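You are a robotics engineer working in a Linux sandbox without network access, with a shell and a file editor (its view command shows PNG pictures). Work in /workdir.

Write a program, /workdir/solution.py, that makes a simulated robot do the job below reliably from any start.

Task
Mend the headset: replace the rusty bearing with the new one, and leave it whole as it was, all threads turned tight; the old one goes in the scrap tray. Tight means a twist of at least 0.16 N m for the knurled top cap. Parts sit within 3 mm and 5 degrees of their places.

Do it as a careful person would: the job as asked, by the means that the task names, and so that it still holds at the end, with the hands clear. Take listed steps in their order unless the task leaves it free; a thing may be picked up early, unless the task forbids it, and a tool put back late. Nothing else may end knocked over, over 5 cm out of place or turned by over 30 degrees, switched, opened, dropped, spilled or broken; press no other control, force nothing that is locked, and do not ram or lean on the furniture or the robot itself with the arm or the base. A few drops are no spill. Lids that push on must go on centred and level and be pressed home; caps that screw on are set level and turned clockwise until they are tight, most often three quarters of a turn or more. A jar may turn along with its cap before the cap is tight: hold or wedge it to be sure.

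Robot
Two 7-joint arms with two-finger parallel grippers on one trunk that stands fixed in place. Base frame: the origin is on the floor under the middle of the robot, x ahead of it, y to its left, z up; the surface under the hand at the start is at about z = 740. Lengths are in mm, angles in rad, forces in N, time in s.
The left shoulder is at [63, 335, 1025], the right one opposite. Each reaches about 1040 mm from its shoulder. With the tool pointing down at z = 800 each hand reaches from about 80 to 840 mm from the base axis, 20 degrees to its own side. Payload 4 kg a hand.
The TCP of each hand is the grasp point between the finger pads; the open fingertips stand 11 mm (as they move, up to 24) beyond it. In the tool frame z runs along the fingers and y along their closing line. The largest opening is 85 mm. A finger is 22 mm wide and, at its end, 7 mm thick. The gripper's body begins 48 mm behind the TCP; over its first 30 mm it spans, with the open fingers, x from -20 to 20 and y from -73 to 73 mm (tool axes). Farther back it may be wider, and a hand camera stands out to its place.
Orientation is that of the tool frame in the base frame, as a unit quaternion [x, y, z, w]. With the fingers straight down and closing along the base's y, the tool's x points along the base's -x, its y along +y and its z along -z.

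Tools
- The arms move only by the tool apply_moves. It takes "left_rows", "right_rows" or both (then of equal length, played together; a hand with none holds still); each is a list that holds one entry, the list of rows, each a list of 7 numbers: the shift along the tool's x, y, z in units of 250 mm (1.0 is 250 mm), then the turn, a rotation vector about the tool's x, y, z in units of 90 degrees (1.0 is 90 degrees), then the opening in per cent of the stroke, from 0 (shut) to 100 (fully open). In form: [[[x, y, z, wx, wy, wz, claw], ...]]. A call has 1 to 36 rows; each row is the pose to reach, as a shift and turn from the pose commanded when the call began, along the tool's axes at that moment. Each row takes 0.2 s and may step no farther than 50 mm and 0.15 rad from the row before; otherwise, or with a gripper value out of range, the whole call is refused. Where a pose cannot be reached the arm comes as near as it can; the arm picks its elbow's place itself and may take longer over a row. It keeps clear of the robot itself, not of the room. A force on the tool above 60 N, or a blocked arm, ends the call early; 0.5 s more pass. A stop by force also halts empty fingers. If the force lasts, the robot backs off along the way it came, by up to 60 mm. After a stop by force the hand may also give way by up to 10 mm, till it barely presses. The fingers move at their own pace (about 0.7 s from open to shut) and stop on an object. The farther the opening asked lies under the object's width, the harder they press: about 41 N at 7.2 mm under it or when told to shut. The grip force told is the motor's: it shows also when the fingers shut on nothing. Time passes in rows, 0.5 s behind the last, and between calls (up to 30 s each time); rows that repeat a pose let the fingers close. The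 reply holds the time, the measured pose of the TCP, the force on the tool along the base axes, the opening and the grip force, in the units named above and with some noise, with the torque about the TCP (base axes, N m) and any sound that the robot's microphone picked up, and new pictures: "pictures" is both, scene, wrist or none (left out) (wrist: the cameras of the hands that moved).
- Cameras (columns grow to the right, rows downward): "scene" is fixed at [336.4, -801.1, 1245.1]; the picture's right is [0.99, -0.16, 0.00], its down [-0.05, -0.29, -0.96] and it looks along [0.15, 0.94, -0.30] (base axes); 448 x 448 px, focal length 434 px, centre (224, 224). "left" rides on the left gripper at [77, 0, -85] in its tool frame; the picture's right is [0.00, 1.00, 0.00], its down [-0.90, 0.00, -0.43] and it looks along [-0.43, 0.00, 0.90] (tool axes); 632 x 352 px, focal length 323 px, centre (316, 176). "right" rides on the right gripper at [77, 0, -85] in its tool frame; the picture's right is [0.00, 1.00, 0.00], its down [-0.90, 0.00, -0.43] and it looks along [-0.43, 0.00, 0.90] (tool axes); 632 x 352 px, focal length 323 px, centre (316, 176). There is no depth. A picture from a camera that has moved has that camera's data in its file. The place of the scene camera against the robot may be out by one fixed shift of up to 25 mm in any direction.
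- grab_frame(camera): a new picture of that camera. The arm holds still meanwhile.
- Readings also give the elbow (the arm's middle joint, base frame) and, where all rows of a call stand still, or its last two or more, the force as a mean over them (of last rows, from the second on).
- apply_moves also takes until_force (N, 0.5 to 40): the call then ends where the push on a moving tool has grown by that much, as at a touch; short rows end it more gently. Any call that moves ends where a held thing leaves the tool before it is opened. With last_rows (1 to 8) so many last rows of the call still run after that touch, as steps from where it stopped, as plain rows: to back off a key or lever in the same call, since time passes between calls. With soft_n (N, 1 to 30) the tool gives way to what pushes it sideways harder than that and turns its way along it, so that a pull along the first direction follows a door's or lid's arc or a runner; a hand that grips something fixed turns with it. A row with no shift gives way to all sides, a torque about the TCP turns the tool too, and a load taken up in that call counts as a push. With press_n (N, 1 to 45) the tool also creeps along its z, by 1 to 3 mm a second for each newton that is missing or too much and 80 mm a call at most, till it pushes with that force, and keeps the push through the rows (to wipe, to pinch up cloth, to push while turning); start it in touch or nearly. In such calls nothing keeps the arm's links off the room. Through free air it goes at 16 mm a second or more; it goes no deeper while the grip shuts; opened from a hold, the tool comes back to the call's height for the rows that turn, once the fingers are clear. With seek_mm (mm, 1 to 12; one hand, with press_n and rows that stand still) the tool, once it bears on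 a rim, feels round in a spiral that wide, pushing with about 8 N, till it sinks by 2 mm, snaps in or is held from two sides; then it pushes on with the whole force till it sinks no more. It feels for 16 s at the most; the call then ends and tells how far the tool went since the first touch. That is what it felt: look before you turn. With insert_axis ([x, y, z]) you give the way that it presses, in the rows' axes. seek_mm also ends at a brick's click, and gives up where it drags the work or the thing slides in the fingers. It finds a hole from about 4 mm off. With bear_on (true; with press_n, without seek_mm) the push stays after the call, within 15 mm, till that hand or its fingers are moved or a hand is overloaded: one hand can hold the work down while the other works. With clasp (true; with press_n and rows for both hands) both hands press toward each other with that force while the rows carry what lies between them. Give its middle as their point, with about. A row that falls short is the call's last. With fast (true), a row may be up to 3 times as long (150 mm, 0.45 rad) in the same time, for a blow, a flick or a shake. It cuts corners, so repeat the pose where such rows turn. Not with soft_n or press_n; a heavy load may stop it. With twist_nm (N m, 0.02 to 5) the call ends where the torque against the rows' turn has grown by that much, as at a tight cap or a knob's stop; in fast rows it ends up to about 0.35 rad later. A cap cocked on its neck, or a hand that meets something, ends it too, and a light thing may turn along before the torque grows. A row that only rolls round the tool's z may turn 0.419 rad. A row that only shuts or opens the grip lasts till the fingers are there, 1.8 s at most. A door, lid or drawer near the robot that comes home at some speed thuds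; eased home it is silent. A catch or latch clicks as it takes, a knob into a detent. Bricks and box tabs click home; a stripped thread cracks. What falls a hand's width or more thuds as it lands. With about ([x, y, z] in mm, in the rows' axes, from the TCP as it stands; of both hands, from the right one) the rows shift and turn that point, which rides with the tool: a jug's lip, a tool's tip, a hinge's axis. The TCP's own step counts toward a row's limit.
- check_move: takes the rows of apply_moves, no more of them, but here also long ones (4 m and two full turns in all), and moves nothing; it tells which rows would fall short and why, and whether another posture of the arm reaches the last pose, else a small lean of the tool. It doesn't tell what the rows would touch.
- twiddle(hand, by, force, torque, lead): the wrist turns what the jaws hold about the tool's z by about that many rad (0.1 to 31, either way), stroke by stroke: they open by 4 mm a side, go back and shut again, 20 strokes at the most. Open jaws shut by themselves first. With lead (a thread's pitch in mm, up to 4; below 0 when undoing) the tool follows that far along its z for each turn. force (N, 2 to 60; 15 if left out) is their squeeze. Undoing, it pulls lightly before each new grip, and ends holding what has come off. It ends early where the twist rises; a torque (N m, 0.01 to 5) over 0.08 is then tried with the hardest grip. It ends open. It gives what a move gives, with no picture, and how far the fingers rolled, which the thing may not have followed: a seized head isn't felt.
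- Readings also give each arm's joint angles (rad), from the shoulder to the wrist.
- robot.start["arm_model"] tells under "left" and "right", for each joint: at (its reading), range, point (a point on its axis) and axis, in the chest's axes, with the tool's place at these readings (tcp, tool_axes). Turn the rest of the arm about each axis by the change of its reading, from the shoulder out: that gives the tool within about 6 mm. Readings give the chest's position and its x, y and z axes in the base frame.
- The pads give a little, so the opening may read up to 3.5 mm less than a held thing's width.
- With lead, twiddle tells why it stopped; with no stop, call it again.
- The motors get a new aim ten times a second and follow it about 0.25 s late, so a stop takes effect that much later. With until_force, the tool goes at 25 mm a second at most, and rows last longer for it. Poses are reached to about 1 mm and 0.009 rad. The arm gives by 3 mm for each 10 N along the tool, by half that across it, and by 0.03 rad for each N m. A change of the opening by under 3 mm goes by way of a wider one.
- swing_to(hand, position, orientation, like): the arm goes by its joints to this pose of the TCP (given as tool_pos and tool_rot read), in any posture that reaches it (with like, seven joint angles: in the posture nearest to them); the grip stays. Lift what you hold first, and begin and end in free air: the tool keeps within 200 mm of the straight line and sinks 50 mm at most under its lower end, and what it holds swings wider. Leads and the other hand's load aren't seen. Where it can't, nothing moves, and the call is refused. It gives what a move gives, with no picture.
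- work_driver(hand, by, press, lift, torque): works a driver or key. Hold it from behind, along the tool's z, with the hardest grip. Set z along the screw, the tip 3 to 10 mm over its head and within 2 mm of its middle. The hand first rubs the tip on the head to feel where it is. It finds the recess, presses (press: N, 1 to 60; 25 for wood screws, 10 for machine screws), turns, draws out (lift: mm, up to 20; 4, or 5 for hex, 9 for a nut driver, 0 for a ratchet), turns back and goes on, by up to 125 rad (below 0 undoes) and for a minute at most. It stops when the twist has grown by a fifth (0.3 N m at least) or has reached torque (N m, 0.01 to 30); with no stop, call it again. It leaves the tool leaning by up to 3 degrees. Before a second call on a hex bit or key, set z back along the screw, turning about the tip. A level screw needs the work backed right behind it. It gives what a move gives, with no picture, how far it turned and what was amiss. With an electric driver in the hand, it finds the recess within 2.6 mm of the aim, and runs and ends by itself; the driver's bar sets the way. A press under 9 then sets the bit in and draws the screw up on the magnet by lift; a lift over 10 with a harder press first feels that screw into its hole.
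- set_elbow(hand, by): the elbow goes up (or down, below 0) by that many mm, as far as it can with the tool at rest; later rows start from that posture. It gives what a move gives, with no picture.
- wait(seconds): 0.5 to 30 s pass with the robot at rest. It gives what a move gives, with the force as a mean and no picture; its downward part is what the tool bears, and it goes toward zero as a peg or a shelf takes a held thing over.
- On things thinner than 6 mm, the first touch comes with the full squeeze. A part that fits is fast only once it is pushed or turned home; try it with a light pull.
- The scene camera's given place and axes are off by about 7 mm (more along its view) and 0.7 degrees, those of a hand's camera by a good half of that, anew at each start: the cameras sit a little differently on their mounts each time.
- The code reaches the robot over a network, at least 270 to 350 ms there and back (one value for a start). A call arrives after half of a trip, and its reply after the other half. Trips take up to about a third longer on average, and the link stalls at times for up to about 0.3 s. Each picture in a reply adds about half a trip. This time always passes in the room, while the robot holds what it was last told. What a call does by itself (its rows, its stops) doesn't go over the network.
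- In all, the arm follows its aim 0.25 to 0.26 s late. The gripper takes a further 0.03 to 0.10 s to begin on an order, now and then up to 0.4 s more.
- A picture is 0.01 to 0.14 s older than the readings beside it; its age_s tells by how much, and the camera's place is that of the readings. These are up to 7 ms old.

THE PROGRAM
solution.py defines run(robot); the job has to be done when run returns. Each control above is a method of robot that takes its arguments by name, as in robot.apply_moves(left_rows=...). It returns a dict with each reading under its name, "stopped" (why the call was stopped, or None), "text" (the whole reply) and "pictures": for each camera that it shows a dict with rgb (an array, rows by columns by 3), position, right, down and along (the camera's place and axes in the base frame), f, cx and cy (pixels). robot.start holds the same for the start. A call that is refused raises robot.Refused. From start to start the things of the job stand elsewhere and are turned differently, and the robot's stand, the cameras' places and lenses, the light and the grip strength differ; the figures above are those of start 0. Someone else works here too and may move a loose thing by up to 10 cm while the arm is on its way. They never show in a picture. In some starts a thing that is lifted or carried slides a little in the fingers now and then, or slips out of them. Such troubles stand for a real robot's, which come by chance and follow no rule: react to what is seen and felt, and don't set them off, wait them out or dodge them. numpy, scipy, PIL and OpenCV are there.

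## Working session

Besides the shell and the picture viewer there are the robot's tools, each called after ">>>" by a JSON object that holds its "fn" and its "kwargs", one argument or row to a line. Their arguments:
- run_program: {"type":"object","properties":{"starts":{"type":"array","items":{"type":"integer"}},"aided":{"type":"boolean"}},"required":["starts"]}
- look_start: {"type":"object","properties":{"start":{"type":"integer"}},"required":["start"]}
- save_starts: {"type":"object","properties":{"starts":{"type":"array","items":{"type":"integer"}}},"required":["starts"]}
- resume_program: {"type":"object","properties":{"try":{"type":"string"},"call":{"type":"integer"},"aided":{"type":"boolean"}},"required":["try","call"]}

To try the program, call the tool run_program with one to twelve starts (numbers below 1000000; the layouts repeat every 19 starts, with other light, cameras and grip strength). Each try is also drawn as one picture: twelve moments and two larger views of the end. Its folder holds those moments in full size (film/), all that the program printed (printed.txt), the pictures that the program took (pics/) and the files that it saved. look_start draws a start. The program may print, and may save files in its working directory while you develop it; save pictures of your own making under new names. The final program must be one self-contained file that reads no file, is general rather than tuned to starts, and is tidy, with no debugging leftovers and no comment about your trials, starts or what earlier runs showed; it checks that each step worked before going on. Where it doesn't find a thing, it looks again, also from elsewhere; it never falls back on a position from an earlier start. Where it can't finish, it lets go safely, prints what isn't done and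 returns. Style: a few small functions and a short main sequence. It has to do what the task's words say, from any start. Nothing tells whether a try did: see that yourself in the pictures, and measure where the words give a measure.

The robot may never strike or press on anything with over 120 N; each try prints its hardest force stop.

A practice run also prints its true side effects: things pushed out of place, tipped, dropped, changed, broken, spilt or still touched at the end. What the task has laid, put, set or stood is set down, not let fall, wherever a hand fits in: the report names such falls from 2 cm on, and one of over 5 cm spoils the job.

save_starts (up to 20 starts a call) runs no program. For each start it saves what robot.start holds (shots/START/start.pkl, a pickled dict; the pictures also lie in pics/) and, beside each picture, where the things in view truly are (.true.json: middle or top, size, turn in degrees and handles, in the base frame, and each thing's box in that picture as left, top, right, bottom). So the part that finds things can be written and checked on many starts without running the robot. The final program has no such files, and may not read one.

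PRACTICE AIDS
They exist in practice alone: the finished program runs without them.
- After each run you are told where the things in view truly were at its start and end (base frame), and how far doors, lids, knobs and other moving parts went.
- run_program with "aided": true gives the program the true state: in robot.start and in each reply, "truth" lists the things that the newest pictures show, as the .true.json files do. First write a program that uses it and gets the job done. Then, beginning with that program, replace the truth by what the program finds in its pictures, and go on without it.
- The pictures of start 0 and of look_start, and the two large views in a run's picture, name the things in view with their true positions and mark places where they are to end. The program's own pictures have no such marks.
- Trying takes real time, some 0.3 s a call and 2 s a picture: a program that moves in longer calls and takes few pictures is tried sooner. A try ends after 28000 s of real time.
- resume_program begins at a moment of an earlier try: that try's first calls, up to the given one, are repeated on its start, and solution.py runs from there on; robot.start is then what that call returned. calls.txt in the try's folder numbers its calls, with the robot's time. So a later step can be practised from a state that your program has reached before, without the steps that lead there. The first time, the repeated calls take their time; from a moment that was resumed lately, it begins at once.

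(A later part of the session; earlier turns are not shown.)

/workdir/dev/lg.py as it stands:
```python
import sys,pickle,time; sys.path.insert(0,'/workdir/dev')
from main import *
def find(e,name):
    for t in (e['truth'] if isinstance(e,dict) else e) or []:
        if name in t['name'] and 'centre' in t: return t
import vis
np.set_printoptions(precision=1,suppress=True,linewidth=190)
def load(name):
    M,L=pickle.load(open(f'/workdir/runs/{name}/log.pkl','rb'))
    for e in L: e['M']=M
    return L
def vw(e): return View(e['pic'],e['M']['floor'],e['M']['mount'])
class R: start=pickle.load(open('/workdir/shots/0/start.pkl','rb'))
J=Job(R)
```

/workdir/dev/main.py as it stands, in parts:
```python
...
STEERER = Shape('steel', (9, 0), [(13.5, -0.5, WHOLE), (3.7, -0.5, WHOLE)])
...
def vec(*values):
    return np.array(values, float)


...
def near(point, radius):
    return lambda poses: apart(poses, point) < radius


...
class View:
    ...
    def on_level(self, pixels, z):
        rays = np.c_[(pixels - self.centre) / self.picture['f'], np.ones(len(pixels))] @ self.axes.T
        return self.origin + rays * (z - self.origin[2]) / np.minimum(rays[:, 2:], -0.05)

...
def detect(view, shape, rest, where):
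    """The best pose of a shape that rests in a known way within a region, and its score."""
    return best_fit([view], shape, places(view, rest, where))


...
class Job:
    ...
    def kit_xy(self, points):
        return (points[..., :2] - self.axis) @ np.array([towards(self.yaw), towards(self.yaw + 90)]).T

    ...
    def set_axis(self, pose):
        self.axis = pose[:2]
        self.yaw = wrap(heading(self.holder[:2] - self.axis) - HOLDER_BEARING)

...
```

View /tmp/sheet.png

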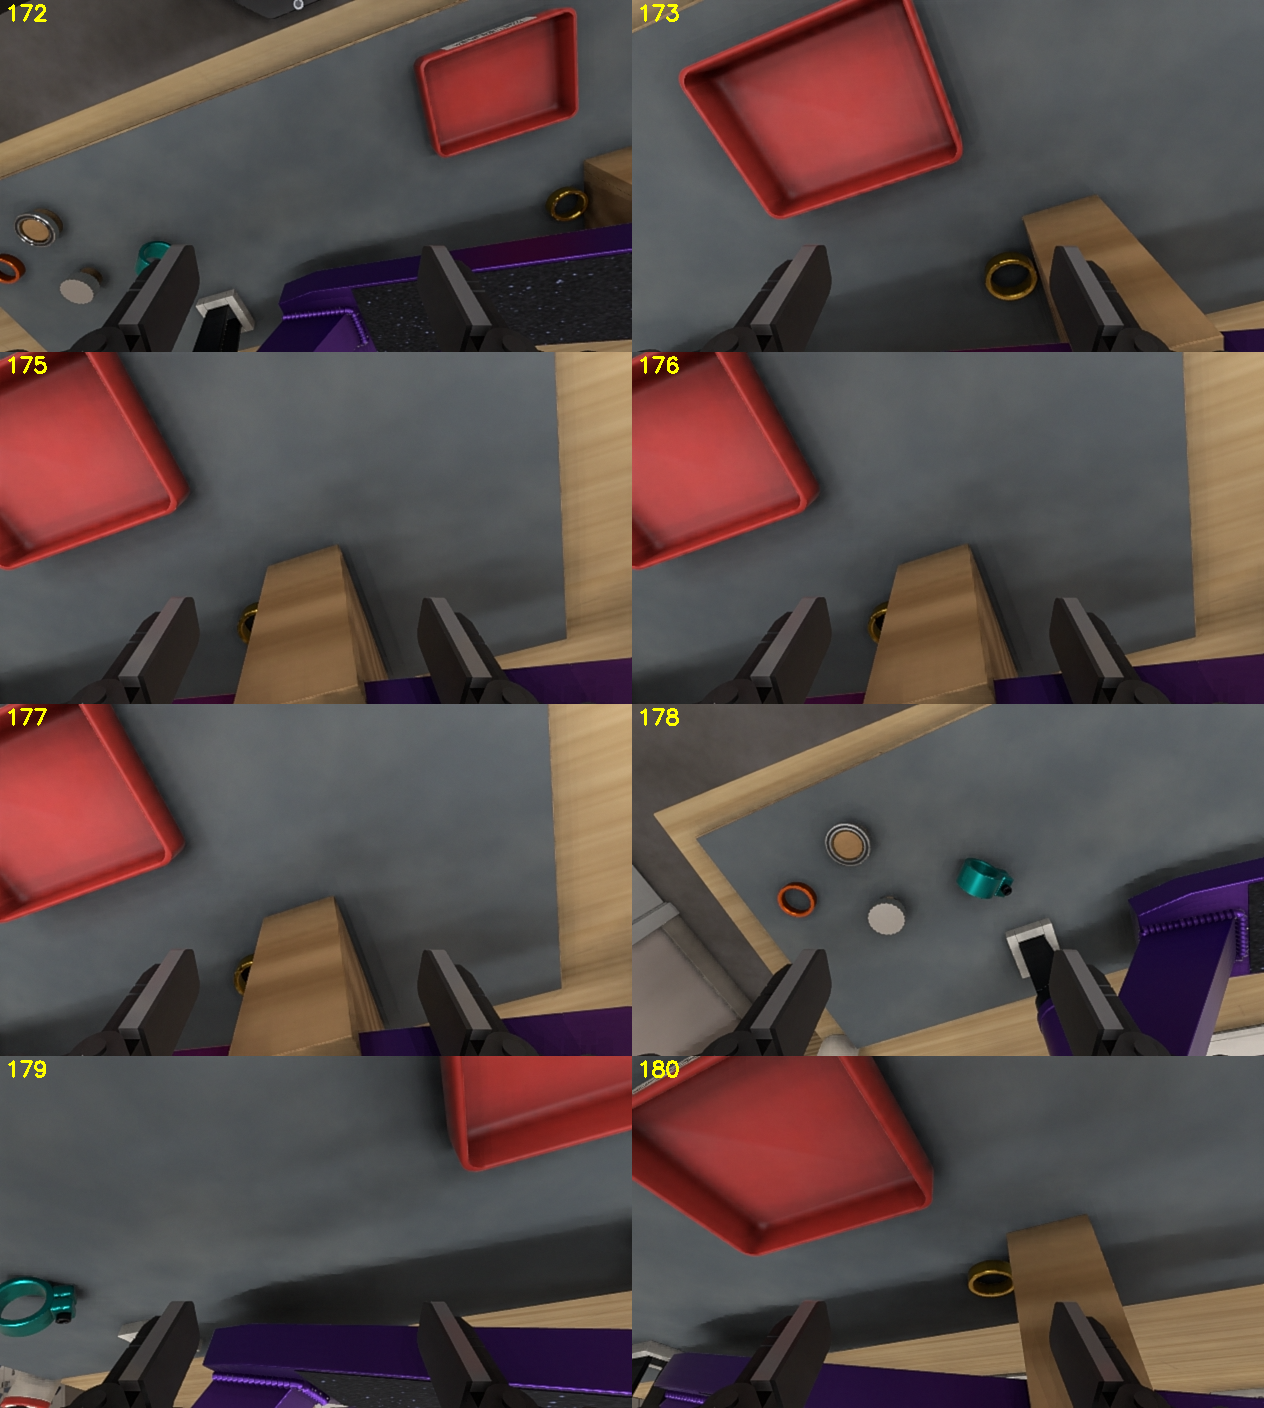

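```bash
cd /workdir/dev; cat > w5.py <<'E'
from lg import *
L=load('046_start243'); J.holder=vec(446,-319); J.set_axis(vec(551,-189)); J.yaw=0
ims=[]
for i in (57,58,59,64):
    v=vw(L[i]); im=np.ascontiguousarray(v.rgb[...,::-1]).astype(np.uint8); ims.append(im)
def tri(obs):
    A=np.zeros((3,3)); b=np.zeros(3)
    for n,px in obs:
        v=vw(L[n]); d=v.axes@np.r_[(vec(*px)-v.centre)/v.picture['f'],1]; d/=np.linalg.norm(d); P=np.eye(3)-np.outer(d,d); A+=P; b+=P@v.origin
    p=np.linalg.solve(A,b); return np.r_[J.kit_xy(p),p[2]]
def lv(n,px,z): return J.kit_xy(vw(L[n]).on_level(np.array([px],float),z))[0]
print('prop foot',lv(58,(391,216),0),lv(58,(466,196),0),lv(59,(267,215),0),lv(59,(338,193),0))
for z in (80,90,100,110): print(z,'top corner',lv(58,(591,336),z),lv(59,(363,329),z))
print('mat corner',lv(59,(567,285),0))
print('tray',[lv(57,p,24) for p in ((417,62),(575,8),(575,113),(441,156))])
import json
T=json.load(open('/workdir/shots/243/pics/000_scene.true.json')); T=T if isinstance(T,list) else T.get('things')
for t in T:
    if 'frame' in t['name'] or 'board' in t['name']: print(t)
E
python3 w5.py; cd ..; f=runs/046_start147/trace.txt; a=$(grep -n "bring(clamp" $f | head -1 | cut -d: -f1); sed -n "$a,+62p" $f | cut -c1-175
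```

```text
prop foot [-63.4 419.5] [-61.8 469.4] [-63.  417.2] [-62.6 467.6]
80 top corner [-21.4 488.2] [-32.2 464.5]
90 top corner [-37.1 481. ] [-44.3 466.7]
100 top corner [-52.8 473.8] [-56.4 468.8]
110 top corner [-68.4 466.6] [-68.4 470.9]
mat corner [ 71.7 606.7]
tray [array([-215. ,  277.5]), array([-212.6,  397.7]), array([-128.2,  396. ]), array([-127.8,  280.5])]
{'name': 'purple scooter frame', 'centre': [551.0, 113.0, 890.0], 'size': [652.0, 102.0, 276.0], 'yaw': -90.0, 'tilt': 0, 'foot_top_z': [752.0, 1028.0], 'box': [201, 208, 312, 362]}
{'name': 'headset kit board', 'centre': [466.0, -20.0, 800.0], 'size': [880.0, 320.0, 119.0], 'yaw': -90.0, 'tilt': 0, 'foot_top_z': [740.0, 859.0], 'box': [136, 235, 411, 448]}
> bring(clamp,park)
 > feel_top(clamp)
  #93 t352.3    [600.7, -40.6, 322.4] [-90.3, 0.1] F 0.7  op 32.9 j1 0.768   PIC24
  #94 t355.9   until_f=5 [600.3, -39.9, 278.5] [-90.1, 0.1] F 1.3  op 32.9 j1 0.857 row 13 : TOUCH  
 < feel_top = 255.48
   lugs 91.33 home 91.19
 #95 t357.3    [600.1, -41.0, 278.6] [-90.1, 0.2] F 0.4  op 52.9 j1 0.859   
 #96 t358.7    [602.6, -40.5, 320.4] [-90.1, -0.3] F 1.0  op 52.9 j1 0.764   
 > pick_up(clamp)
  > locate(clamp)
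   #97 t362.3    [449.1, -41.9, 241.8] [-20.0, -0.1] F 0.5  op 84.6 j1 1.335   PIC25
   < guess = [440.2, -81.0, 0.0, 0.0, 0.0]
   > examine(clamp,[440.2, -81.0, 0.0, 0.0, 0.0])
    #98 t364.8    [422.2, -128.4, 103.3] [-20.0, 0.1] F 0.9  op 84.6 j1 1.262   PIC26
    #99 t366.6    [455.0, -33.3, 98.1] [-20.0, 0.1] F 1.3  op 84.6 j1 1.285   PIC27
    < triangulate((view,view),teal,where) = ([440.5, -80.9, 0.0, 0.0, 0.0],0.63)
   < examine = True
     pose [440.5, -80.9, 0.0, 0.0, 0.0] flipped False TRUE [442.0, -86.0] z0..22 yaw 105.0 tilt 0
  < locate = True
  #100 t371.2    [440.5, -81.6, 71.9] [-72.3, -0.1] F 0.9  op 53.0 j1 1.312   
  #101 t374.0   until_f=8 [441.7, -81.7, 22.4] [-72.2, -0.1] F 0.1  op 53.0 j1 1.278   
  #102 t375.2    [440.7, -81.5, 22.5] [-72.2, -0.1] F 0.6  op 53.0 j1 1.281   
  #103 t376.8    [440.9, -80.5, 22.9] [-72.2, -0.2] F 2.0  op 37.3 j1 1.283   
  #104 t378.2    [439.8, -80.4, 73.0] [-72.2, -0.1] F 1.1  op 37.3 j1 1.314   
 < pick_up = True
 > park(clamp)
  > set_down(clamp,[450.3, -250.3],0)
   #105 t382.6    [448.2, -198.4, 69.5] [-208.5, -0.2] F 1.0  op 37.3 j1 1.148   
   #106 t384.6    [448.8, -220.1, 70.8] [-232.5, -0.2] F 0.9  op 37.3 j1 1.007   
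   #107 t385.8    [448.0, -218.8, 70.2] [-232.6, -0.1] F 0.9  op 37.3 j1 1.012   
   #108 t387.0    [447.1, -221.2, 71.0] [-233.1, -0.1] F 0.9  op 37.3 j1 1.007   
   #109 t388.0   until_f=3 [446.0, -221.6, 70.7] [-233.6, -0.0] F 0.9  op 37.3 j1 1.007   
   #110 t389.0   until_f=3 [445.7, -222.7, 70.3] [-233.6, -0.1] F 0.6  op 37.3 j1 1.005   
   #111 t390.0   until_f=3 [445.7, -223.7, 70.2] [-234.0, -0.1] F 1.4  op 37.3 j1 1.005   
    #112 t391.2    [445.7, -223.6, 70.3] [-234.0, -0.1] F 0.7  op 37.3 j1 1.005   PIC28
     held [0.0, 0.8, 23.1] tilt 0.00
  < set_down = False
 < park = False
 > park(clamp)
  > set_down(clamp,[450.3, -250.3],0)
   #113 t393.0    [445.5, -224.7, 70.1] [-234.1, -0.1] F 0.6  op 37.3 j1 1.004   
   #114 t394.0   until_f=3 [444.2, -225.4, 69.9] [-234.6, -0.4] F 1.2  op 37.3 j1 1.0   
   #115 t395.0   until_f=3 [444.2, -225.3, 70.0] [-234.5, -0.3] F 0.5  op 37.3 j1 1.0   
   #116 t396.0   until_f=3 [442.9, -226.1, 69.6] [-234.5, -0.3] F 1.2  op 37.3 j1 1.0   
    #117 t397.2    [442.9, -226.2, 69.6] [-234.5, -0.3] F 1.9  op 37.3 j1 1.0   PIC29
     held [-0.4, 0.9, 23.1] tilt 0.00
  < set_down = False
 < park = False
 > park(clamp)
  > set_down(clamp,[420.7, 79.8],0)
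   #118 t398.9    [442.2, -224.8, 69.5] [-234.5, -0.3] F 0.6  op 37.3 j1 1.005   
   #119 t399.9   until_f=3 [441.2, -224.7, 69.2] [-234.5, -0.3] F 0.7  op 37.3 j1 1.007   
   #120 t400.9   until_f=3 [441.3, -224.8, 69.2] [-234.5, -0.3] F 0.8  op 37.3 j1 1.007   
   #121 t402.0   until_f=3 [440.5, -223.5, 70.2] [-234.5, -0.7] F 1.2  op 37.3 j1 1.007   
    #122 t403.1    [440.5, -223.5, 70.1] [-234.5, -0.7] F 0.9  op 37.3 j1 1.005   PIC30
     held [-0.0, 0.8, 23.1] tilt 0.00
  < set_down = False
 < park = False
 > park(clamp)
  > set_down(clamp,[420.7, 79.8],0)
   #123 t405.0    [439.5, -223.2, 69.9] [-234.5, -0.7] F 1.6  op 37.3 j1 1.009   
   #124 t406.0   until_f=3 [438.9, -221.8, 69.8] [-234.5, -0.7] F 0.8  op 37.3 j1 1.012   
   #125 t407.0   until_f=3 [438.9, -221.9, 69.8] [-234.5, -0.7] F 0.9  op 37.3 j1 1.012   
```

```bash
cd /workdir; f=runs/046_start147/trace.txt; a=$(grep -n "bring(top cap" $f | head -1 | cut -d: -f1); sed -n "1,14p" $f | cut -c1-150;  sed -n "$a,+100p" $f | cut -c1-165
```

```text
> survey()
 #1 t3.7 L   [430.3, 590.4, 449.7] [-250.0, 0.1] F 0.5  op 85.2 j1 -0.342   
 > look_for(holder,spot_holder)
 < look_for = [502.9, -170.2, 0.0, 0.0, 0.0]
 > look_for(top cap,spot_cap)
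  #2 t8.3    [371.3, -370.7, 426.6] [-225.0, 0.1] F 0.6  op 85.2 j1 0.14   
  #3 t12.7    [419.4, -183.7, 428.5] [-89.7, 0.2] F 1.2  op 85.2 j1 0.321   
  #4 t16.1    [451.1, -60.3, 431.1] [-0.1, 0.0] F 0.5  op 85.2 j1 0.433   PIC0
 < look_for = [607.8, -43.1, 278.0, 0.0, 0.0]
 > look_for(scrap tray,spot_tray)
 < look_for = [438.3, 300.2]
 #5 t17.8    [470.7, -172.4, 431.3] [-0.2, -0.1] F 1.6  op 85.2 j1 0.166   
 > calibrate()
  #6 t21.6    [502.9, -172.3, 110.1] [-19.7, 0.3] F 0.4  op 85.2 j1 0.175   
> bring(top cap,park)
 > feel_top(top cap)
  #41 t245.5    [601.1, -40.9, 321.7] [-20.0, 0.2] F 1.3  op 32.5 j1 0.391   PIC16
  #42 t247.2   until_f=5 [600.0, -40.6, 318.8] [-19.9, 0.2] F 1.2  op 32.5 j1 0.389 row 3 : TOUCH  
 < feel_top = 295.78
 > take_off(top cap,295.78)
  > straddle(top cap,283.78)
   #43 t248.6    [600.3, -40.0, 320.6] [-19.9, 0.2] F 0.5  op 50.3 j1 0.391  ['heard: thud'] 
   #44 t249.6    [601.3, -40.3, 320.8] [-19.9, -0.2] F 1.0  op 50.3 j1 0.384   
   #45 t251.1   until_f=8 [600.6, -41.2, 305.9] [-19.9, -0.4] F 1.0  op 50.3 j1 0.375   
   #46 t252.3    [600.7, -41.3, 306.3] [-19.9, 0.2] F 1.3  op 50.3 j1 0.377   
  > unscrew()
   #47 t254.9  twidd hand=right by=-9.4 lead=-1.0 force=30 [600.8, -41.5, 306.7] [-19.9, 0.1] F 0.8  op 0.2 j1 0.375 the jaws are shut, and hold nothing ['fingers ro
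   #48 t256.5    [600.5, -39.6, 301.8] [-20.0, 0.1] F 0.3  op 49.8 j1 0.375   
   #49 t259.4  twidd hand=right by=-9.4 lead=-1.0 force=30 [600.5, -39.6, 301.8] [-20.0, 0.1] F 0.6  op 0.1 j1 0.375 the jaws are shut, and hold nothing ['fingers ro
   #50 t260.9    [599.9, -41.6, 302.1] [-19.9, -0.4] F 0.8  op 49.4 j1 0.37   
   #51 t262.1    [601.2, -39.4, 301.6] [-20.4, 0.1] F 0.5  op 49.4 j1 0.377   
   #52 t263.2    [601.3, -39.7, 301.7] [-20.0, 0.1] F 1.0  op 49.4 j1 0.375   
   #53 t264.5    [601.0, -39.8, 302.4] [-19.9, 0.1] F 0.1  op 49.4 j1 0.375   
   #54 t265.7    [600.7, -40.1, 301.4] [-20.0, 0.1] F 0.5  op 49.4 j1 0.374   
   #55 t268.6  twidd hand=right by=-9.4 lead=-1.0 force=30 [600.7, -40.0, 301.5] [-20.0, 0.1] F 0.9  op 0.0 j1 0.374 the jaws are shut, and hold nothing ['fingers ro
   #56 t270.1    [599.9, -40.8, 301.9] [-20.0, -0.0] F 0.7  op 50.2 j1 0.375   
   #57 t272.9  twidd hand=right by=-9.4 lead=-1.0 force=30 [599.9, -40.8, 301.9] [-20.0, -0.0] F 0.9  op 0.0 j1 0.375 the jaws are shut, and hold nothing ['fingers r
   #58 t274.4    [601.4, -41.0, 301.9] [-20.0, -0.0] F 0.7  op 49.4 j1 0.375   
   #59 t275.6    [599.8, -40.6, 301.9] [-20.0, -0.1] F 0.6  op 49.4 j1 0.374   
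   #60 t278.2  twidd hand=right by=-9.4 lead=-1.0 force=30 [599.5, -40.2, 301.8] [-20.0, -0.0] F 0.9  op 0.0 j1 0.375 the jaws are shut, and hold nothing ['fingers r
   #61 t279.7    [600.5, -40.7, 301.6] [-19.9, -0.1] F 0.7  op 50.2 j1 0.374   
  < unscrew = False
  #62 t281.1    [600.6, -40.7, 301.5] [-19.9, -0.1] F 0.7  op 50.2 j1 0.374   
  #63 t282.1    [600.7, -40.8, 318.7] [-19.9, -0.0] F 0.6  op 50.2 j1 0.389   
 < take_off = False
 > feel_top(top cap)
  #64 t283.3    [599.6, -40.5, 322.3] [-19.9, -0.1] F 0.8  op 32.8 j1 0.393   PIC17
  #65 t285.9   until_f=5 [600.5, -39.3, 300.8] [-19.9, -0.1] F 0.7  op 32.8 j1 0.377 row 8 : TOUCH  
 < feel_top = 277.78
 #66 t287.3    [600.6, -39.3, 301.6] [-19.9, -0.1] F 1.0  op 49.9 j1 0.37   
 #67 t288.3    [599.9, -39.5, 318.8] [-19.9, 0.0] F 0.3  op 49.9 j1 0.391   
 > pick_up(top cap)
  > locate(top cap)
   #68 t290.8    [450.1, -40.1, 242.1] [-20.0, 0.2] F 0.8  op 84.9 j1 0.342   PIC18
   < guess = [563.1, -77.8, 0.0, 0.0, 0.0]
   > examine(top cap,[563.1, -77.8, 0.0, 0.0, 0.0])
    #69 t295.8    [456.9, -40.8, 240.1] [-155.2, -0.2] F 1.6  op 84.9 j1 0.653   
    #70 t301.7    [582.8, -171.3, 99.5] [-290.2, -0.2] F 0.3  op 84.9 j1 0.588   PIC19
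    #71 t303.5    [489.7, -136.3, 99.4] [-290.2, -0.1] F 1.2  op 84.9 j1 0.775   PIC20
    < triangulate((view,view),silver,where) = ([561.3, -73.1, 6.1, 11.9, -19.9],0.71)
   < examine = True
     pose [561.3, -73.1, 6.1, 11.9, -19.9] flipped False TRUE [558.0, -75.0] z-3..38 yaw -34.0 tilt 156
  < locate = True
  #72 t310.0    [515.0, -101.7, 71.5] [-156.3, 54.0] F 1.2  op 49.8 j1 1.155   
  #73 t311.2    [516.0, -99.7, 53.6] [-149.1, 57.0] F 0.6  op 49.8 j1 0.991   
  #74 t314.0   until_f=8 [551.9, -78.6, 24.3] [-149.1, 56.9] F 0.5  op 49.8 j1 0.995   
  #75 t315.2    [551.9, -78.2, 24.9] [-149.1, 57.0] F 0.4  op 49.8 j1 0.997   
  #76 t317.1    [551.5, -79.3, 24.7] [-149.1, 57.0] F 0.4  op 36.1 j1 0.993   
  #77 t318.4    [516.2, -100.5, 52.3] [-149.1, 56.9] F 1.1  op 36.1 j1 0.986   
 < pick_up = True
 > park(top cap)
  > set_down(top cap,[495.5, -170.8],14)
   #78 t323.4    [497.5, -172.0, 68.0] [-20.0, 34.0] F 1.1  op 36.1 j1 0.569   PIC21
     held [-8.6, -0.9, 19.9] tilt -33.75
   #79 t327.2   until_f=3 [499.5, -170.9, 35.2] [-19.9, 33.6] F 0.3  op 36.1 j1 0.572 row 13 : TOUCH  
   #80 t328.6    [499.5, -170.9, 35.2] [-19.9, 33.6] F 0.4  op 48.3 j1 0.572   
   #81 t330.0    [499.1, -170.5, 85.5] [-20.0, 33.7] F 1.0  op 48.3 j1 0.572   PIC22
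   < confirm = True
     pose [495.0, -170.2, 14.0, 0.0, 0.0] flipped False TRUE [496.0, -170.0] z14..37 yaw 99.0 tilt 180
  < set_down = True
 < park = True
> feel_top(clamp)
 #82 t335.4    [601.1, -39.1, 322.1] [-90.0, 0.0] F 0.8  op 32.6 j1 0.764   PIC23
 #83 t337.9   until_f=5 [600.2, -41.2, 300.8] [-90.0, 0.1] F 1.4  op 32.6 j1 0.817 row 7 : TOUCH  
< feel_top = 277.78
  lugs 91.33 home 91.19
> take_off(clamp,277.78)
 > straddle(clamp,254)
  #84 t339.3    [600.2, -42.3, 302.8] [-90.0, -0.0] F 0.5  op 52.7 j1 0.826   
  #85 t340.3    [600.5, -40.8, 302.8] [-88.7, 0.1] F 0.2  op 52.7 j1 0.81   
  #86 t342.3   until_f=8 [601.2, -41.0, 275.7] [-88.5, 0.1] F 0.9  op 52.7 j1 0.853   
  #87 t343.5    [600.7, -40.6, 275.7] [-88.5, -0.0] F 1.0  op 52.7 j1 0.866   
  #88 t344.7    [601.0, -39.7, 276.1] [-88.5, -0.0] F 0.5  op 52.7 j1 0.864   
 #89 t346.1    [601.1, -39.8, 276.3] [-88.5, 0.1] F 1.3  op 38.1 j1 0.853   
 #90 t348.7   until_f=20 [599.9, -39.3, 319.4] [-88.5, 0.1] F 0.3  op 38.1 j1 0.777   
< take_off = True
#91 t349.7    [593.4, -41.5, 319.6] [-88.5, 0.1] F 1.3  op 38.1 j1 0.808   
#92 t351.1    [593.5, -41.5, 320.0] [-88.9, -0.0] F 0.5  op 46.7 j1 0.817  ['heard: thud'] 
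> bring(clamp,park)
 > feel_top(clamp)
  #93 t352.3    [600.7, -40.6, 322.4] [-90.3, 0.1] F 0.7  op 32.9 j1 0.768   PIC24
  #94 t355.9   until_f=5 [600.3, -39.9, 278.5] [-90.1, 0.1] F 1.3  op 32.9 j1 0.857 row 13 : TOUCH  
 < feel_top = 255.48
   lugs 91.33 home 91.19
 #95 t357.3    [600.1, -41.0, 278.6] [-90.1, 0.2] F 0.4  op 52.9 j1 0.859   
 #96 t358.7    [602.6, -40.5, 320.4] [-90.1, -0.3] F 1.0  op 52.9 j1 0.764   
 > pick_up(clamp)
  > locate(clamp)
   #97 t362.3    [449.1, -41.9, 241.8] [-20.0, -0.1] F 0.5  op 84.6 j1 1.335   PIC25
   < guess = [440.2, -81.0, 0.0, 0.0, 0.0]
   > examine(clamp,[440.2, -81.0, 0.0, 0.0, 0.0])
    #98 t364.8    [422.2, -128.4, 103.3] [-20.0, 0.1] F 0.9  op 84.6 j1 1.262   PIC26
    #99 t366.6    [455.0, -33.3, 98.1] [-20.0, 0.1] F 1.3  op 84.6 j1 1.285   PIC27
    < triangulate((view,view),teal,where) = ([440.5, -80.9, 0.0, 0.0, 0.0],0.63)
   < examine = True
```

```bash
cd /workdir; f=runs/046_start211/trace.txt; sed -n "385,440p" $f | cut -c1-150; echo ...; sed -n "528,546p" $f | cut -c1-150; echo ...; sed -n "815,832p" $f | cut -c1-150
```

```text
#213 t731.8    [550.1, -90.7, 319.9] [-19.8, -0.1] F 0.8  op 35.7 j1 0.353   
#214 t733.2    [550.2, -90.6, 319.9] [-20.3, -0.1] F 0.3  op 43.6 j1 0.354   
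> bring(compression ring,park)
 > feel_top(compression ring)
  #215 t734.4    [550.7, -87.9, 321.3] [-20.3, -0.1] F 0.4  op 32.3 j1 0.36   PIC70
  #216 t737.5   until_f=5 [550.6, -89.4, 292.8] [-19.8, 0.2] F 1.4  op 33.0 j1 0.346 row 10 : TOUCH  
  #217 t738.5    [550.7, -88.2, 297.1] [-19.8, 0.2] F 1.4  op 32.4 j1 0.347   
  #218 t740.0   until_f=5 [550.7, -88.0, 293.6] [-20.3, -0.4] F 1.3  op 32.4 j1 0.349 row 4 : TOUCH  
 < feel_top = 270.58
 > take_off(compression ring,270.58)
  > straddle(compression ring,265.98)
   #219 t741.4    [550.4, -88.1, 296.1] [-20.3, -0.3] F 0.9  op 49.7 j1 0.349   
   #220 t742.4    [550.5, -88.4, 296.0] [-19.8, 0.3] F 0.4  op 49.7 j1 0.34   
   #221 t743.6   until_f=8 [550.8, -87.7, 287.5] [-20.1, 0.2] F 1.0  op 49.7 j1 0.344   
   #222 t744.8    [551.2, -87.4, 288.7] [-20.1, 0.2] F 0.6  op 49.7 j1 0.344   
   #223 t746.0    [551.6, -89.1, 288.4] [-20.1, 0.2] F 0.4  op 49.7 j1 0.34   
   #224 t747.2    [551.0, -87.6, 288.4] [-20.1, 0.2] F 0.5  op 49.7 j1 0.342   
  #225 t749.1    [550.1, -89.9, 288.4] [-20.1, -0.2] F 2.7  op 34.4 j1 0.349   
  #226 t751.3   until_f=20 [550.7, -86.1, 314.8] [-19.7, 0.1] F 11.8  op 32.5 j1 0.356   
 < take_off = False
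 > shed(compression ring)
  #227 t753.0    [444.2, -85.4, 328.8] [-19.9, -0.9] F 0.8  op 23.4 j1 0.379 row 5 : the held thing left the tool ['heard: thud'] 
  #228 t761.0   until_f=3 [423.6, -33.6, 234.5] [-20.3, -0.5] F 1.4  op 24.8 j1 0.489   
  #229 t769.0   until_f=3 [402.1, 20.8, 147.2] [-19.8, -0.5] F 1.0  op 24.8 j1 0.613   
  #230 t777.0   until_f=3 [379.5, 73.4, 54.6] [-19.8, -0.0] F 1.2  op 24.8 j1 0.75   
  #231 t780.8   until_f=3 [372.4, 92.4, 24.0] [-19.8, -0.0] F 1.1  op 24.8 j1 0.792 row 15 : TOUCH  
  #232 t782.2    [372.4, 92.4, 24.0] [-19.8, -0.0] F 0.8  op 61.2 j1 0.792   
  #233 t783.4    [373.0, 90.0, 73.5] [-20.0, 0.1] F 0.9  op 61.2 j1 0.77   
 > pick_up(compression ring)
  > locate(compression ring)
   #234 t784.6    [371.0, 96.2, 72.2] [-20.0, 0.1] F 0.5  op 49.1 j1 0.782   PIC71
   < confirm = False
     pose [370.9, 96.9, 0.0, 0.0, 0.0] flipped False TRUE [405.0, -88.0] z0..5 yaw -31.0 tilt 180
   > examine(compression ring,[370.9, 96.9, 0.0, 0.0, 0.0])
    #235 t786.2    [354.6, 50.2, 100.0] [-20.1, -0.1] F 1.4  op 85.4 j1 0.726   PIC72
    #236 t788.0    [387.2, 144.9, 100.1] [-20.1, -0.1] F 0.5  op 85.4 j1 0.833   PIC73
    < triangulate((view,view),blue,where) = (None,0.00)
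   < examine = False
     pose None flipped False TRUE [405.0, -88.0] z0..5 yaw -31.0 tilt 180
   #237 t791.3    [401.4, -89.1, 239.7] [-20.1, -0.1] F 1.0  op 85.4 j1 0.382   PIC74
   < guess = [404.5, -87.5, 0.0, 0.0, 0.0]
   > examine(compression ring,[404.5, -87.5, 0.0, 0.0, 0.0])
    #238 t793.7    [388.6, -134.8, 99.4] [-20.1, -0.1] F 0.9  op 85.4 j1 0.328   PIC75
    #239 t795.5    [421.5, -39.1, 97.6] [-20.0, 0.1] F 0.2  op 85.4 j1 0.511   PIC76
    < triangulate((view,view),blue,where) = ([404.5, -87.4, 0.0, 0.0, 0.0],0.65)
   < examine = True
     pose [404.5, -87.4, 0.0, 0.0, 0.0] flipped False TRUE [405.0, -88.0] z0..5 yaw -31.0 tilt 180
  < locate = True
  #240 t799.6    [404.1, -88.7, 72.8] [-20.0, 0.2] F 0.8  op 49.4 j1 0.433   
  #241 t802.5   until_f=8 [403.4, -87.0, 22.2] [-20.0, 0.2] F 0.5  op 49.4 j1 0.464   
  #242 t803.7    [404.9, -86.6, 22.4] [-20.0, 0.1] F 1.1  op 49.4 j1 0.463   
  #243 t805.1    [404.9, -86.3, 23.2] [-20.0, -0.1] F 2.1  op 35.7 j1 0.471   
  #244 t806.5    [404.7, -87.5, 72.9] [-20.1, 0.0] F 1.0  op 35.7 j1 0.428   
 < pick_up = True
 > park(compression ring)
  > set_down(compression ring,[370.9, 96.9],0)
...
 #295 t1017.8    [550.4, -88.5, 319.9] [-20.0, -0.1] F 0.7  op 32.7 j1 0.492   PIC108
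 #296 t1023.2   until_f=5 [550.6, -88.0, 254.2] [-20.0, -0.0] F 2.0  op 32.8 j1 0.503 row 20 : TOUCH  
 #297 t1024.2    [551.0, -88.2, 257.9] [-20.0, -0.1] F 0.8  op 32.3 j1 0.501   
 #298 t1025.6   until_f=5 [550.5, -88.7, 254.3] [-20.0, -0.0] F 1.0  op 32.7 j1 0.499 row 3 : TOUCH  
< feel_top = 231.28
> take_off(rusty bearing,231.28)
 > straddle(rusty bearing,226.68)
  #299 t1027.0    [550.5, -89.1, 256.2] [-20.0, -0.0] F 0.7  op 54.9 j1 0.499   
  #300 t1028.0    [550.6, -87.8, 256.1] [-20.0, -0.0] F 0.5  op 54.9 j1 0.501   
  #301 t1029.2   until_f=8 [551.3, -87.6, 251.5] [-20.0, 0.1] F 3.8  op 54.9 j1 0.494   
  #302 t1030.4    [551.0, -88.4, 251.3] [-20.0, -0.0] F 5.3  op 54.9 j1 0.494   
  #303 t1031.6    [550.9, -88.3, 251.0] [-20.0, -0.3] F 5.9  op 54.9 j1 0.501   
  #304 t1032.8    [550.9, -88.7, 250.9] [-20.0, 0.2] F 6.3  op 55.1 j1 0.494   
 #305 t1034.2    [551.0, -92.8, 253.9] [-20.0, -0.1] F 15.1 Tz 0.1 op 31.7 j1 0.494   
 #306 t1036.2    [551.8, -89.1, 246.7] [-20.1, 0.1] F 3.1  op 54.3 j1 0.489   
 #307 t1037.6    [550.0, -91.3, 252.5] [-19.5, 0.2] F 1.0  op 54.3 j1 0.485   
 #308 t1039.2    [549.7, -92.1, 320.3] [-20.0, -0.0] F 0.6  op 54.1 j1 0.482   
< take_off = False
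> feel_top(rusty bearing)
...
 < pick_up = False
 > pick_up(new bearing)
  > locate(new bearing)
   > examine(new bearing,[351.4, 32.8, 14.0, 0.0, 0.0])
    #454 t1553.3    [304.3, 50.0, 98.9] [-110.1, -0.1] F 1.2  op 85.1 j1 1.178   PIC173
    #455 t1555.2    [399.3, 14.0, 97.1] [-110.2, -0.1] F 0.9  op 85.1 j1 0.967   PIC174
    < triangulate((view,view),steel,where) = ([352.7, 36.1, 14.0, 0.0, 0.0],0.47)
   < examine = True
     pose [352.7, 36.1, 14.0, 0.0, 0.0] flipped False TRUE [574.0, -83.0] z-1..21 yaw -88.0 tilt 20
  < locate = True
  #456 t1561.3    [367.6, 30.1, 82.2] [-20.0, 14.8] F 1.6  op 54.3 j1 0.536   
  #457 t1564.1   until_f=8 [353.7, 36.1, 33.2] [-20.2, 14.9] F 0.5  op 54.3 j1 0.562   
  #458 t1565.3    [354.7, 35.8, 33.8] [-20.1, 14.8] F 0.5  op 54.3 j1 0.56   
  #459 t1566.5    [354.9, 35.4, 33.5] [-20.2, 14.9] F 0.4  op 54.3 j1 0.559   
  #460 t1568.0    [356.7, 35.6, 41.0] [-19.6, 14.9] F 16.5  op 32.7 j1 0.55   
  #461 t1569.8    [355.6, 36.0, 35.0] [-19.7, 15.1] F 4.4  op 55.0 j1 0.555   
  #462 t1571.2    [355.5, 34.6, 39.4] [-19.7, 15.1] F 0.4  op 54.5 j1 0.555   
  #463 t1572.6    [369.0, 32.1, 89.9] [-19.7, 14.7] F 0.6  op 54.5 j1 0.522   
```

```bash
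cd /workdir; f=runs/046_start205/trace.txt; a=$(grep -n "bring(rusty" $f | head -1 | cut -d: -f1); sed -n "$a,+34p" $f | cut -c1-130; f=runs/046_start221/trace.txt; a=$(grep -n "bring(clamp" $f | head -1 | cut -d: -f1); sed -n "$((a+8)),+36p" $f | cut -c1-150
```

```text
> bring(rusty bearing,scrap)
 > feel_top(rusty bearing)
  #224 t736.3    [550.0, -189.9, 321.5] [-20.0, -0.1] F 0.9  op 32.3 j1 0.019   PIC64
  #225 t738.9   until_f=5 [551.5, -189.7, 304.6] [-20.0, 0.4] F 0.9  op 32.6 j1 0.012 row 7 : TOUCH  
  #226 t740.0    [549.7, -189.4, 308.4] [-20.0, -0.1] F 0.6  op 32.7 j1 0.007   
  #227 t741.6   until_f=5 [549.8, -189.1, 304.6] [-20.0, -0.1] F 1.6  op 32.8 j1 0.012 row 4 : TOUCH  
 < feel_top = 281.28
 > take_off(rusty bearing,281.28)
  > straddle(rusty bearing,276.68)
   #228 t743.1    [548.7, -188.7, 306.4] [-20.0, -0.2] F 0.7  op 53.7 j1 0.014   
   #229 t744.2    [550.2, -189.3, 306.6] [-20.0, -0.1] F 0.8  op 53.7 j1 0.014   
   #230 t745.6   until_f=8 [549.5, -190.7, 298.9] [-20.0, -0.1] F 1.3  op 53.7 j1 0.002   
   #231 t746.8    [551.1, -189.3, 299.5] [-19.9, -0.1] F 1.4  op 53.7 j1 0.005   
   #232 t748.1    [549.5, -189.2, 298.7] [-19.9, 0.2] F 0.6  op 53.7 j1 0.009   
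   #233 t749.5    [550.2, -189.1, 299.2] [-19.9, 0.2] F 1.3  op 53.7 j1 0.009   
  #234 t751.5    [549.9, -189.0, 300.4] [-20.0, 0.2] F 3.2  op 37.8 j1 0.007   
  #235 t753.1   until_f=20 [550.6, -190.0, 306.5] [-20.0, 0.1] F 1.7  op 30.4 j1 0.009 row 4 : the held thing left the tool  
  #236 t755.0    [550.6, -190.0, 306.7] [-20.0, 0.1] F 1.0  op 54.5 j1 0.009   
  #237 t756.0    [549.7, -190.0, 320.3] [-20.0, 0.1] F 0.8  op 54.5 j1 0.012   
 < take_off = False
 > feel_top(rusty bearing)
  #238 t757.3    [550.0, -189.0, 322.7] [-20.0, 0.1] F 0.8  op 32.4 j1 0.016   PIC65
  #239 t760.0   until_f=5 [550.6, -189.0, 302.3] [-19.9, 0.1] F 2.5  op 33.1 j1 0.007 row 8 : TOUCH  
  #240 t761.1    [549.6, -190.4, 305.7] [-20.1, 0.1] F 0.7  op 32.5 j1 0.005   
  #241 t762.7   until_f=5 [550.3, -189.0, 302.4] [-20.0, -0.1] F 0.6  op 32.9 j1 0.005 row 4 : TOUCH  
 < feel_top = 279.08
 > take_off(rusty bearing,279.08)
  > straddle(rusty bearing,274.48)
   #242 t764.2    [549.8, -189.2, 304.4] [-20.0, -0.1] F 0.6  op 53.5 j1 0.014   
   #243 t765.3    [550.8, -189.5, 304.7] [-20.0, -0.2] F 1.1  op 53.5 j1 0.014   
   #244 t766.6   until_f=8 [550.3, -188.8, 296.1] [-20.0, -0.1] F 0.4  op 53.5 j1 0.005   
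   #245 t767.9    [550.2, -188.9, 297.5] [-20.0, -0.1] F 1.9  op 53.5 j1 0.005   
   #246 t769.2    [549.3, -190.0, 296.5] [-20.0, -0.1] F 1.0  op 53.5 j1 0.002   
   #247 t770.4    [549.3, -189.8, 296.6] [-20.0, -0.1] F 0.9  op 53.5 j1 0.002   
   #248 t771.8    [551.2, -189.2, 297.4] [-19.9, -0.2] F 1.1  op 53.5 j1 0.012   
 > pick_up(clamp)
  > locate(clamp)
   #62 t310.6    [499.2, -90.1, 238.6] [-19.9, 0.1] F 0.9  op 85.4 j1 0.25   PIC21
   #63 t314.1    [462.2, 91.2, 209.2] [-20.0, 0.1] F 0.5  op 85.4 j1 0.621   PIC22
   < guess = [381.4, 127.2, 0.0, 0.0, 0.0]
   > examine(clamp,[381.4, 127.2, 0.0, 0.0, 0.0])
    #64 t317.3    [364.3, 79.3, 101.1] [-20.0, 0.0] F 0.8  op 85.4 j1 0.71   PIC23
    #65 t319.4    [400.1, 175.7, 99.1] [-20.0, 0.0] F 1.0  op 85.4 j1 0.819   PIC24
    < triangulate((view,view),teal,where) = ([380.6, 127.6, -12.0, 0.0, 0.0],0.64)
   < examine = True
     pose [380.6, 127.6, -12.0, 0.0, 0.0] flipped False TRUE [381.0, 135.0] z-12..10 yaw -102.0 tilt 180
  < locate = True
  #66 t325.1    [380.4, 125.6, 60.1] [-100.6, -0.2] F 1.2  op 52.6 j1 0.96   
  #67 t328.1   until_f=8 [381.2, 128.0, 20.4] [-100.4, -0.1] F 2.6  op 52.6 j1 0.96 row 10 : TOUCH  
  #68 t329.6    [380.8, 128.5, 20.5] [-100.4, -0.2] F 0.9  op 52.6 j1 0.96   
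  #69 t331.1    [381.4, 127.5, 69.9] [-100.4, -0.2] F 0.8  op 52.6 j1 0.955   
 < pick_up = False
 > pick_up(clamp)
  > locate(clamp)
   > examine(clamp,[380.6, 127.6, -12.0, 0.0, 0.0])
    #70 t334.3    [363.7, 79.1, 98.6] [-19.8, 0.0] F 0.7  op 85.0 j1 0.698   PIC25
    #71 t336.2    [395.7, 175.2, 98.7] [-19.8, 0.0] F 1.1  op 85.0 j1 0.812   PIC26
    < triangulate((view,view),teal,where) = ([380.7, 127.5, -12.0, 0.0, 0.0],0.65)
   < examine = True
     pose [380.7, 127.5, -12.0, 0.0, 0.0] flipped False TRUE [381.0, 135.0] z-12..10 yaw -102.0 tilt 180
  < locate = True
  #72 t342.8    [389.2, 149.7, 84.7] [-153.6, 0.1] F 1.2  op 52.5 j1 1.063   
  #73 t347.3    [382.1, 126.5, 60.5] [-279.6, 0.0] F 0.2  op 52.5 j1 1.333   
  #74 t350.4   until_f=8 [381.2, 127.8, 20.4] [-279.5, -0.0] F 3.6  op 52.5 j1 1.321 row 10 : TOUCH  
  #75 t351.8    [380.5, 127.6, 20.2] [-279.4, -0.1] F 3.3 Tz 0.09 op 52.5 j1 1.321   
  #76 t353.3    [380.6, 126.0, 70.7] [-279.9, 0.0] F 1.0  op 52.5 j1 1.326   
 < pick_up = False
 > pick_up(clamp)
  > locate(clamp)
   > examine(clamp,[380.7, 127.5, -12.0, 0.0, 0.0])
    #77 t357.8    [372.8, 103.5, 85.2] [-146.2, -0.3] F 0.4  op 85.5 j1 1.018   
    #78 t362.3    [363.6, 81.0, 99.7] [-20.1, 0.0] F 0.8  op 85.5 j1 0.66   PIC27
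```

```bash
cd /workdir; f=runs/046_start211/trace.txt; sed -n "440,485p" $f | cut -c1-140; cd dev; cat > w6.py <<'E'
from lg import *
L=load('046_start211'); last=None
for i,e in enumerate(L):
    t=find(e,'frame')
    if t and (last is None or np.abs(np.array(t['centre'])-last).max()>1.1): last=np.array(t['centre']); print(i,e['n'],t['centre'],t['yaw'],e['ctx'][-1:])
for i in (65,70,79,80,108):
    v=vw(L[i]); print(i,L[i]['ctx'][-1:],[ (detect(v,STEERER,(276,0,0),near(vec(551,-89),r))) for r in (2,110)])
E
python3 w6.py
```

```text
  > set_down(compression ring,[370.9, 96.9],0)
   #245 t808.7    [368.7, 96.6, 38.5] [-19.6, -0.0] F 0.7  op 35.7 j1 0.812   
   #246 t810.7   until_f=3 [370.0, 97.1, 23.1] [-20.0, -0.0] F 0.7  op 35.7 j1 0.815 row 6 : TOUCH  
   #247 t812.1    [370.0, 97.1, 23.1] [-20.0, -0.0] F 0.5  op 47.6 j1 0.813   
   #248 t813.5    [369.7, 97.2, 74.4] [-20.0, -0.1] F 0.4  op 47.6 j1 0.799   PIC77
   < confirm = True
     pose [370.4, 97.7, 0.0, 0.0, 0.0] flipped False TRUE [371.0, 97.0] z0..5 yaw -30.0 tilt 180
  < set_down = True
 < park = True
> feel_top(rusty bearing)
 #249 t817.9    [551.3, -90.0, 322.6] [-20.0, 0.0] F 0.8  op 32.5 j1 0.318   PIC78
 #250 t823.8   until_f=5 [551.6, -87.8, 232.9] [-20.0, -0.1] F 0.2  op 32.5 j1 0.3   
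< feel_top = 209.88
#251 t825.2    [550.7, -87.7, 232.9] [-20.0, -0.1] F 0.0  op 54.5 j1 0.3   
#252 t827.0    [550.1, -88.1, 319.7] [-20.0, -0.1] F 1.0  op 54.5 j1 0.312   
> pick_up(rusty bearing)
 > locate(rusty bearing)
  #253 t829.5    [400.1, -88.2, 240.7] [-19.7, -0.0] F 0.7  op 85.4 j1 0.36   PIC79
  #254 t832.9    [360.8, 93.1, 209.5] [-19.7, -0.0] F 1.0  op 85.4 j1 0.752   PIC80
  #255 t837.4    [382.5, -259.1, 210.6] [-20.0, 0.0] F 0.7  op 85.4 j1 -0.031   PIC81
  < guess = [365.9, -299.8, 11.1, -16.5, -28.6]
  > examine(rusty bearing,[365.9, -299.8, 11.1, -16.5, -28.6])
   #256 t840.5    [347.9, -348.1, 98.9] [-20.0, 0.0] F 0.7  op 85.4 j1 -0.188   PIC82
   #257 t842.2    [381.2, -251.6, 98.8] [-20.0, 0.0] F 0.4  op 85.4 j1 0.099   PIC83
   < triangulate((view,view),brown,where) = ([367.6, -299.8, 0.0, 0.0, 0.0],0.19)
  < examine = False
    pose None flipped False TRUE [508.0, -101.0] z228..237 yaw -95.0 tilt 2
  #258 t848.4    [399.1, 2.0, 89.4] [-20.1, -24.8] F 1.4  op 85.4 j1 1.173   PIC84
  #259 t851.9    [402.6, 190.5, 88.8] [-20.0, -25.2] F 0.9  op 85.4 j1 1.251   PIC85
  #260 t859.8    [406.2, -88.6, 200.0] [-156.3, -0.2] F 0.1  op 85.4 j1 0.909   
  #261 t865.4    [560.0, -218.7, 198.5] [-270.2, -0.1] F 0.9  op 85.4 j1 0.691   PIC86
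  #262 t871.6    [400.8, 191.9, 147.3] [-290.0, -0.0] F 0.8  op 85.4 j1 1.33   PIC87
  #263 t880.1    [438.1, -138.6, 321.1] [-154.8, -9.9] F 0.4  op 85.4 j1 0.805   
  #264 t884.7    [471.8, -188.0, 320.9] [-20.0, -20.1] F 1.8  op 85.4 j1 0.632   PIC88
  #265 t890.6    [429.0, -239.4, 250.7] [-120.0, -0.0] F 1.1  op 85.4 j1 0.592   PIC89
  < guess = [368.0, -298.1, 11.1, -32.3, 6.9]
  > examine(rusty bearing,[368.0, -298.1, 11.1, -32.3, 6.9])
   #266 t893.7    [318.9, -281.7, 99.6] [-110.2, 0.1] F 0.9  op 85.4 j1 0.51   PIC90
   #267 t895.5    [415.8, -315.0, 99.9] [-109.8, -0.3] F 0.8  op 85.4 j1 0.326   PIC91
   < triangulate((view,view),brown,where) = ([367.6, -300.4, 0.0, 0.0, 0.0],0.18)
  < examine = False
    pose None flipped False TRUE [510.0, -101.0] z228..237 yaw -65.0 tilt 2
  #268 t905.2    [401.6, 42.4, 320.1] [-19.9, -20.0] F 1.3  op 85.4 j1 1.105   PIC92
 < locate = False
< pick_up = False
> feel_top(rusty bearing)
0 2 [551.0, 213.0, 890.0] -90.0 ['look_for(top cap,spot_cap)']
71 234 [531.0, 198.0, 894.0] -94.0 ['locate(compression ring)']
141 397 [546.0, 192.0, 896.0] -90.0 ['examine(new bearing,[569.1, -102.0, 0.0, 0.0, 0.0])']
150 412 [541.0, 205.0, 892.0] -91.0 ['examine(new bearing,[571.6, -83.1, 0.0, 0.0, 0.0])']
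151 413 [537.0, 206.0, 890.0] -92.0 ['locate(new bearing)']
217 548 [539.0, 206.0, 891.0] -92.0 ['examine(new bearing,[524.9, -103.8, 10.3, -26.7, -19.4])']
65 ['feel_top(dust cover)'] [(array([550.4, -88. , 276. ,   0. ,   0. ]), np.float64(0.5738706145085505)), (array([550.4, -88. , 276. ,   0. ,   0. ]), np.float64(0.5738706145085505))]
70 ['feel_top(compression ring)'] [(array([550.2, -88.6, 276. ,   0. ,   0. ]), np.float64(0.6735153934227555)), (array([550.2, -88.6, 276. ,   0. ,   0. ]), np.float64(0.6735153934227555))]
79 ['locate(rusty bearing)'] [(None, 0.0), (None, 0.0)]
80 ['locate(rusty bearing)'] [(None, 0.0), (None, 0.0)]
108 ['feel_top(rusty bearing)'] [(None, 0.0), (array([ 512.9, -101.4,  276. ,    0. ,    0. ]), np.float64(0.45680116707529134))]
```

```bash
cd /workdir; grep -n "until_force=\(1[0-9]\|2[0-9]\)" dev/v[1-7].py dev/[a-b].py dev/p?.py dev/motion.py | cut -c1-170; echo; grep -h "until_f=\(20\|15\|12\)" runs/*/trace.txt | grep TOUCH | cut -c1-130 | head -20; echo; grep -h "until_f=20" runs/*/trace.txt | wc -l;  grep "until_f=20" runs/*/trace.txt | awk '{for(i=1;i<NF;i++) if($i=="F" && $(i+1)>3) print}' | cut -c1-150 | head
```

```text
dev/v1.py:509:        return self.hand.move(vec(*self.hand.goal[:2], HIGH), step=5, until_force=20) and self.hand.holds(part)
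dev/v2.py:778:        return self.hand.move(raised(self.hand.goal, HIGH), step=5, until_force=20) and self.hand.holds(part)
dev/v3.py:831:        return self.hand.move(raised(self.hand.goal, HIGH), step=5, until_force=20) and self.hand.holds(part)
dev/v4.py:849:        return self.hand.move(raised(self.hand.goal, HIGH), step=5, until_force=20) and self.hand.holds(part)
dev/v5.py:855:        return self.hand.move(raised(self.hand.goal, HIGH), step=5, until_force=20) and self.hand.holds(part)
dev/v6.py:884:        return self.hand.move(raised(self.hand.goal, HIGH), step=5, until_force=20) and self.hand.holds(part)
dev/v7.py:892:        return self.hand.move(raised(self.hand.goal, HIGH), step=5, until_force=20) and self.hand.holds(part)


1665
runs/037_start102/trace.txt:#212 t692.4   until_f=20 [651.1, -90.5, 294.1] [-19.8, 4.7] F 3.3  op 35.2 j1 0.347   
runs/037_start102/trace.txt:#213 t693.7   until_f=20 [651.0, -90.5, 294.1] [-19.7, 4.7] F 3.7  op 35.2 j1 0.344   
runs/037_start102/trace.txt:#221 t708.5   until_f=20 [652.2, -90.7, 287.6] [-19.9, 5.1] F 4.0  op 35.2 j1 0.333   
runs/037_start102/trace.txt:#222 t709.7   until_f=20 [652.2, -90.7, 287.6] [-19.9, 5.1] F 4.2  op 35.2 j1 0.333   
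runs/046_start211/trace.txt:  #226 t751.3   until_f=20 [550.7, -86.1, 314.8] [-19.7, 0.1] F 11.8  op 32.5 j1 0.356   
```

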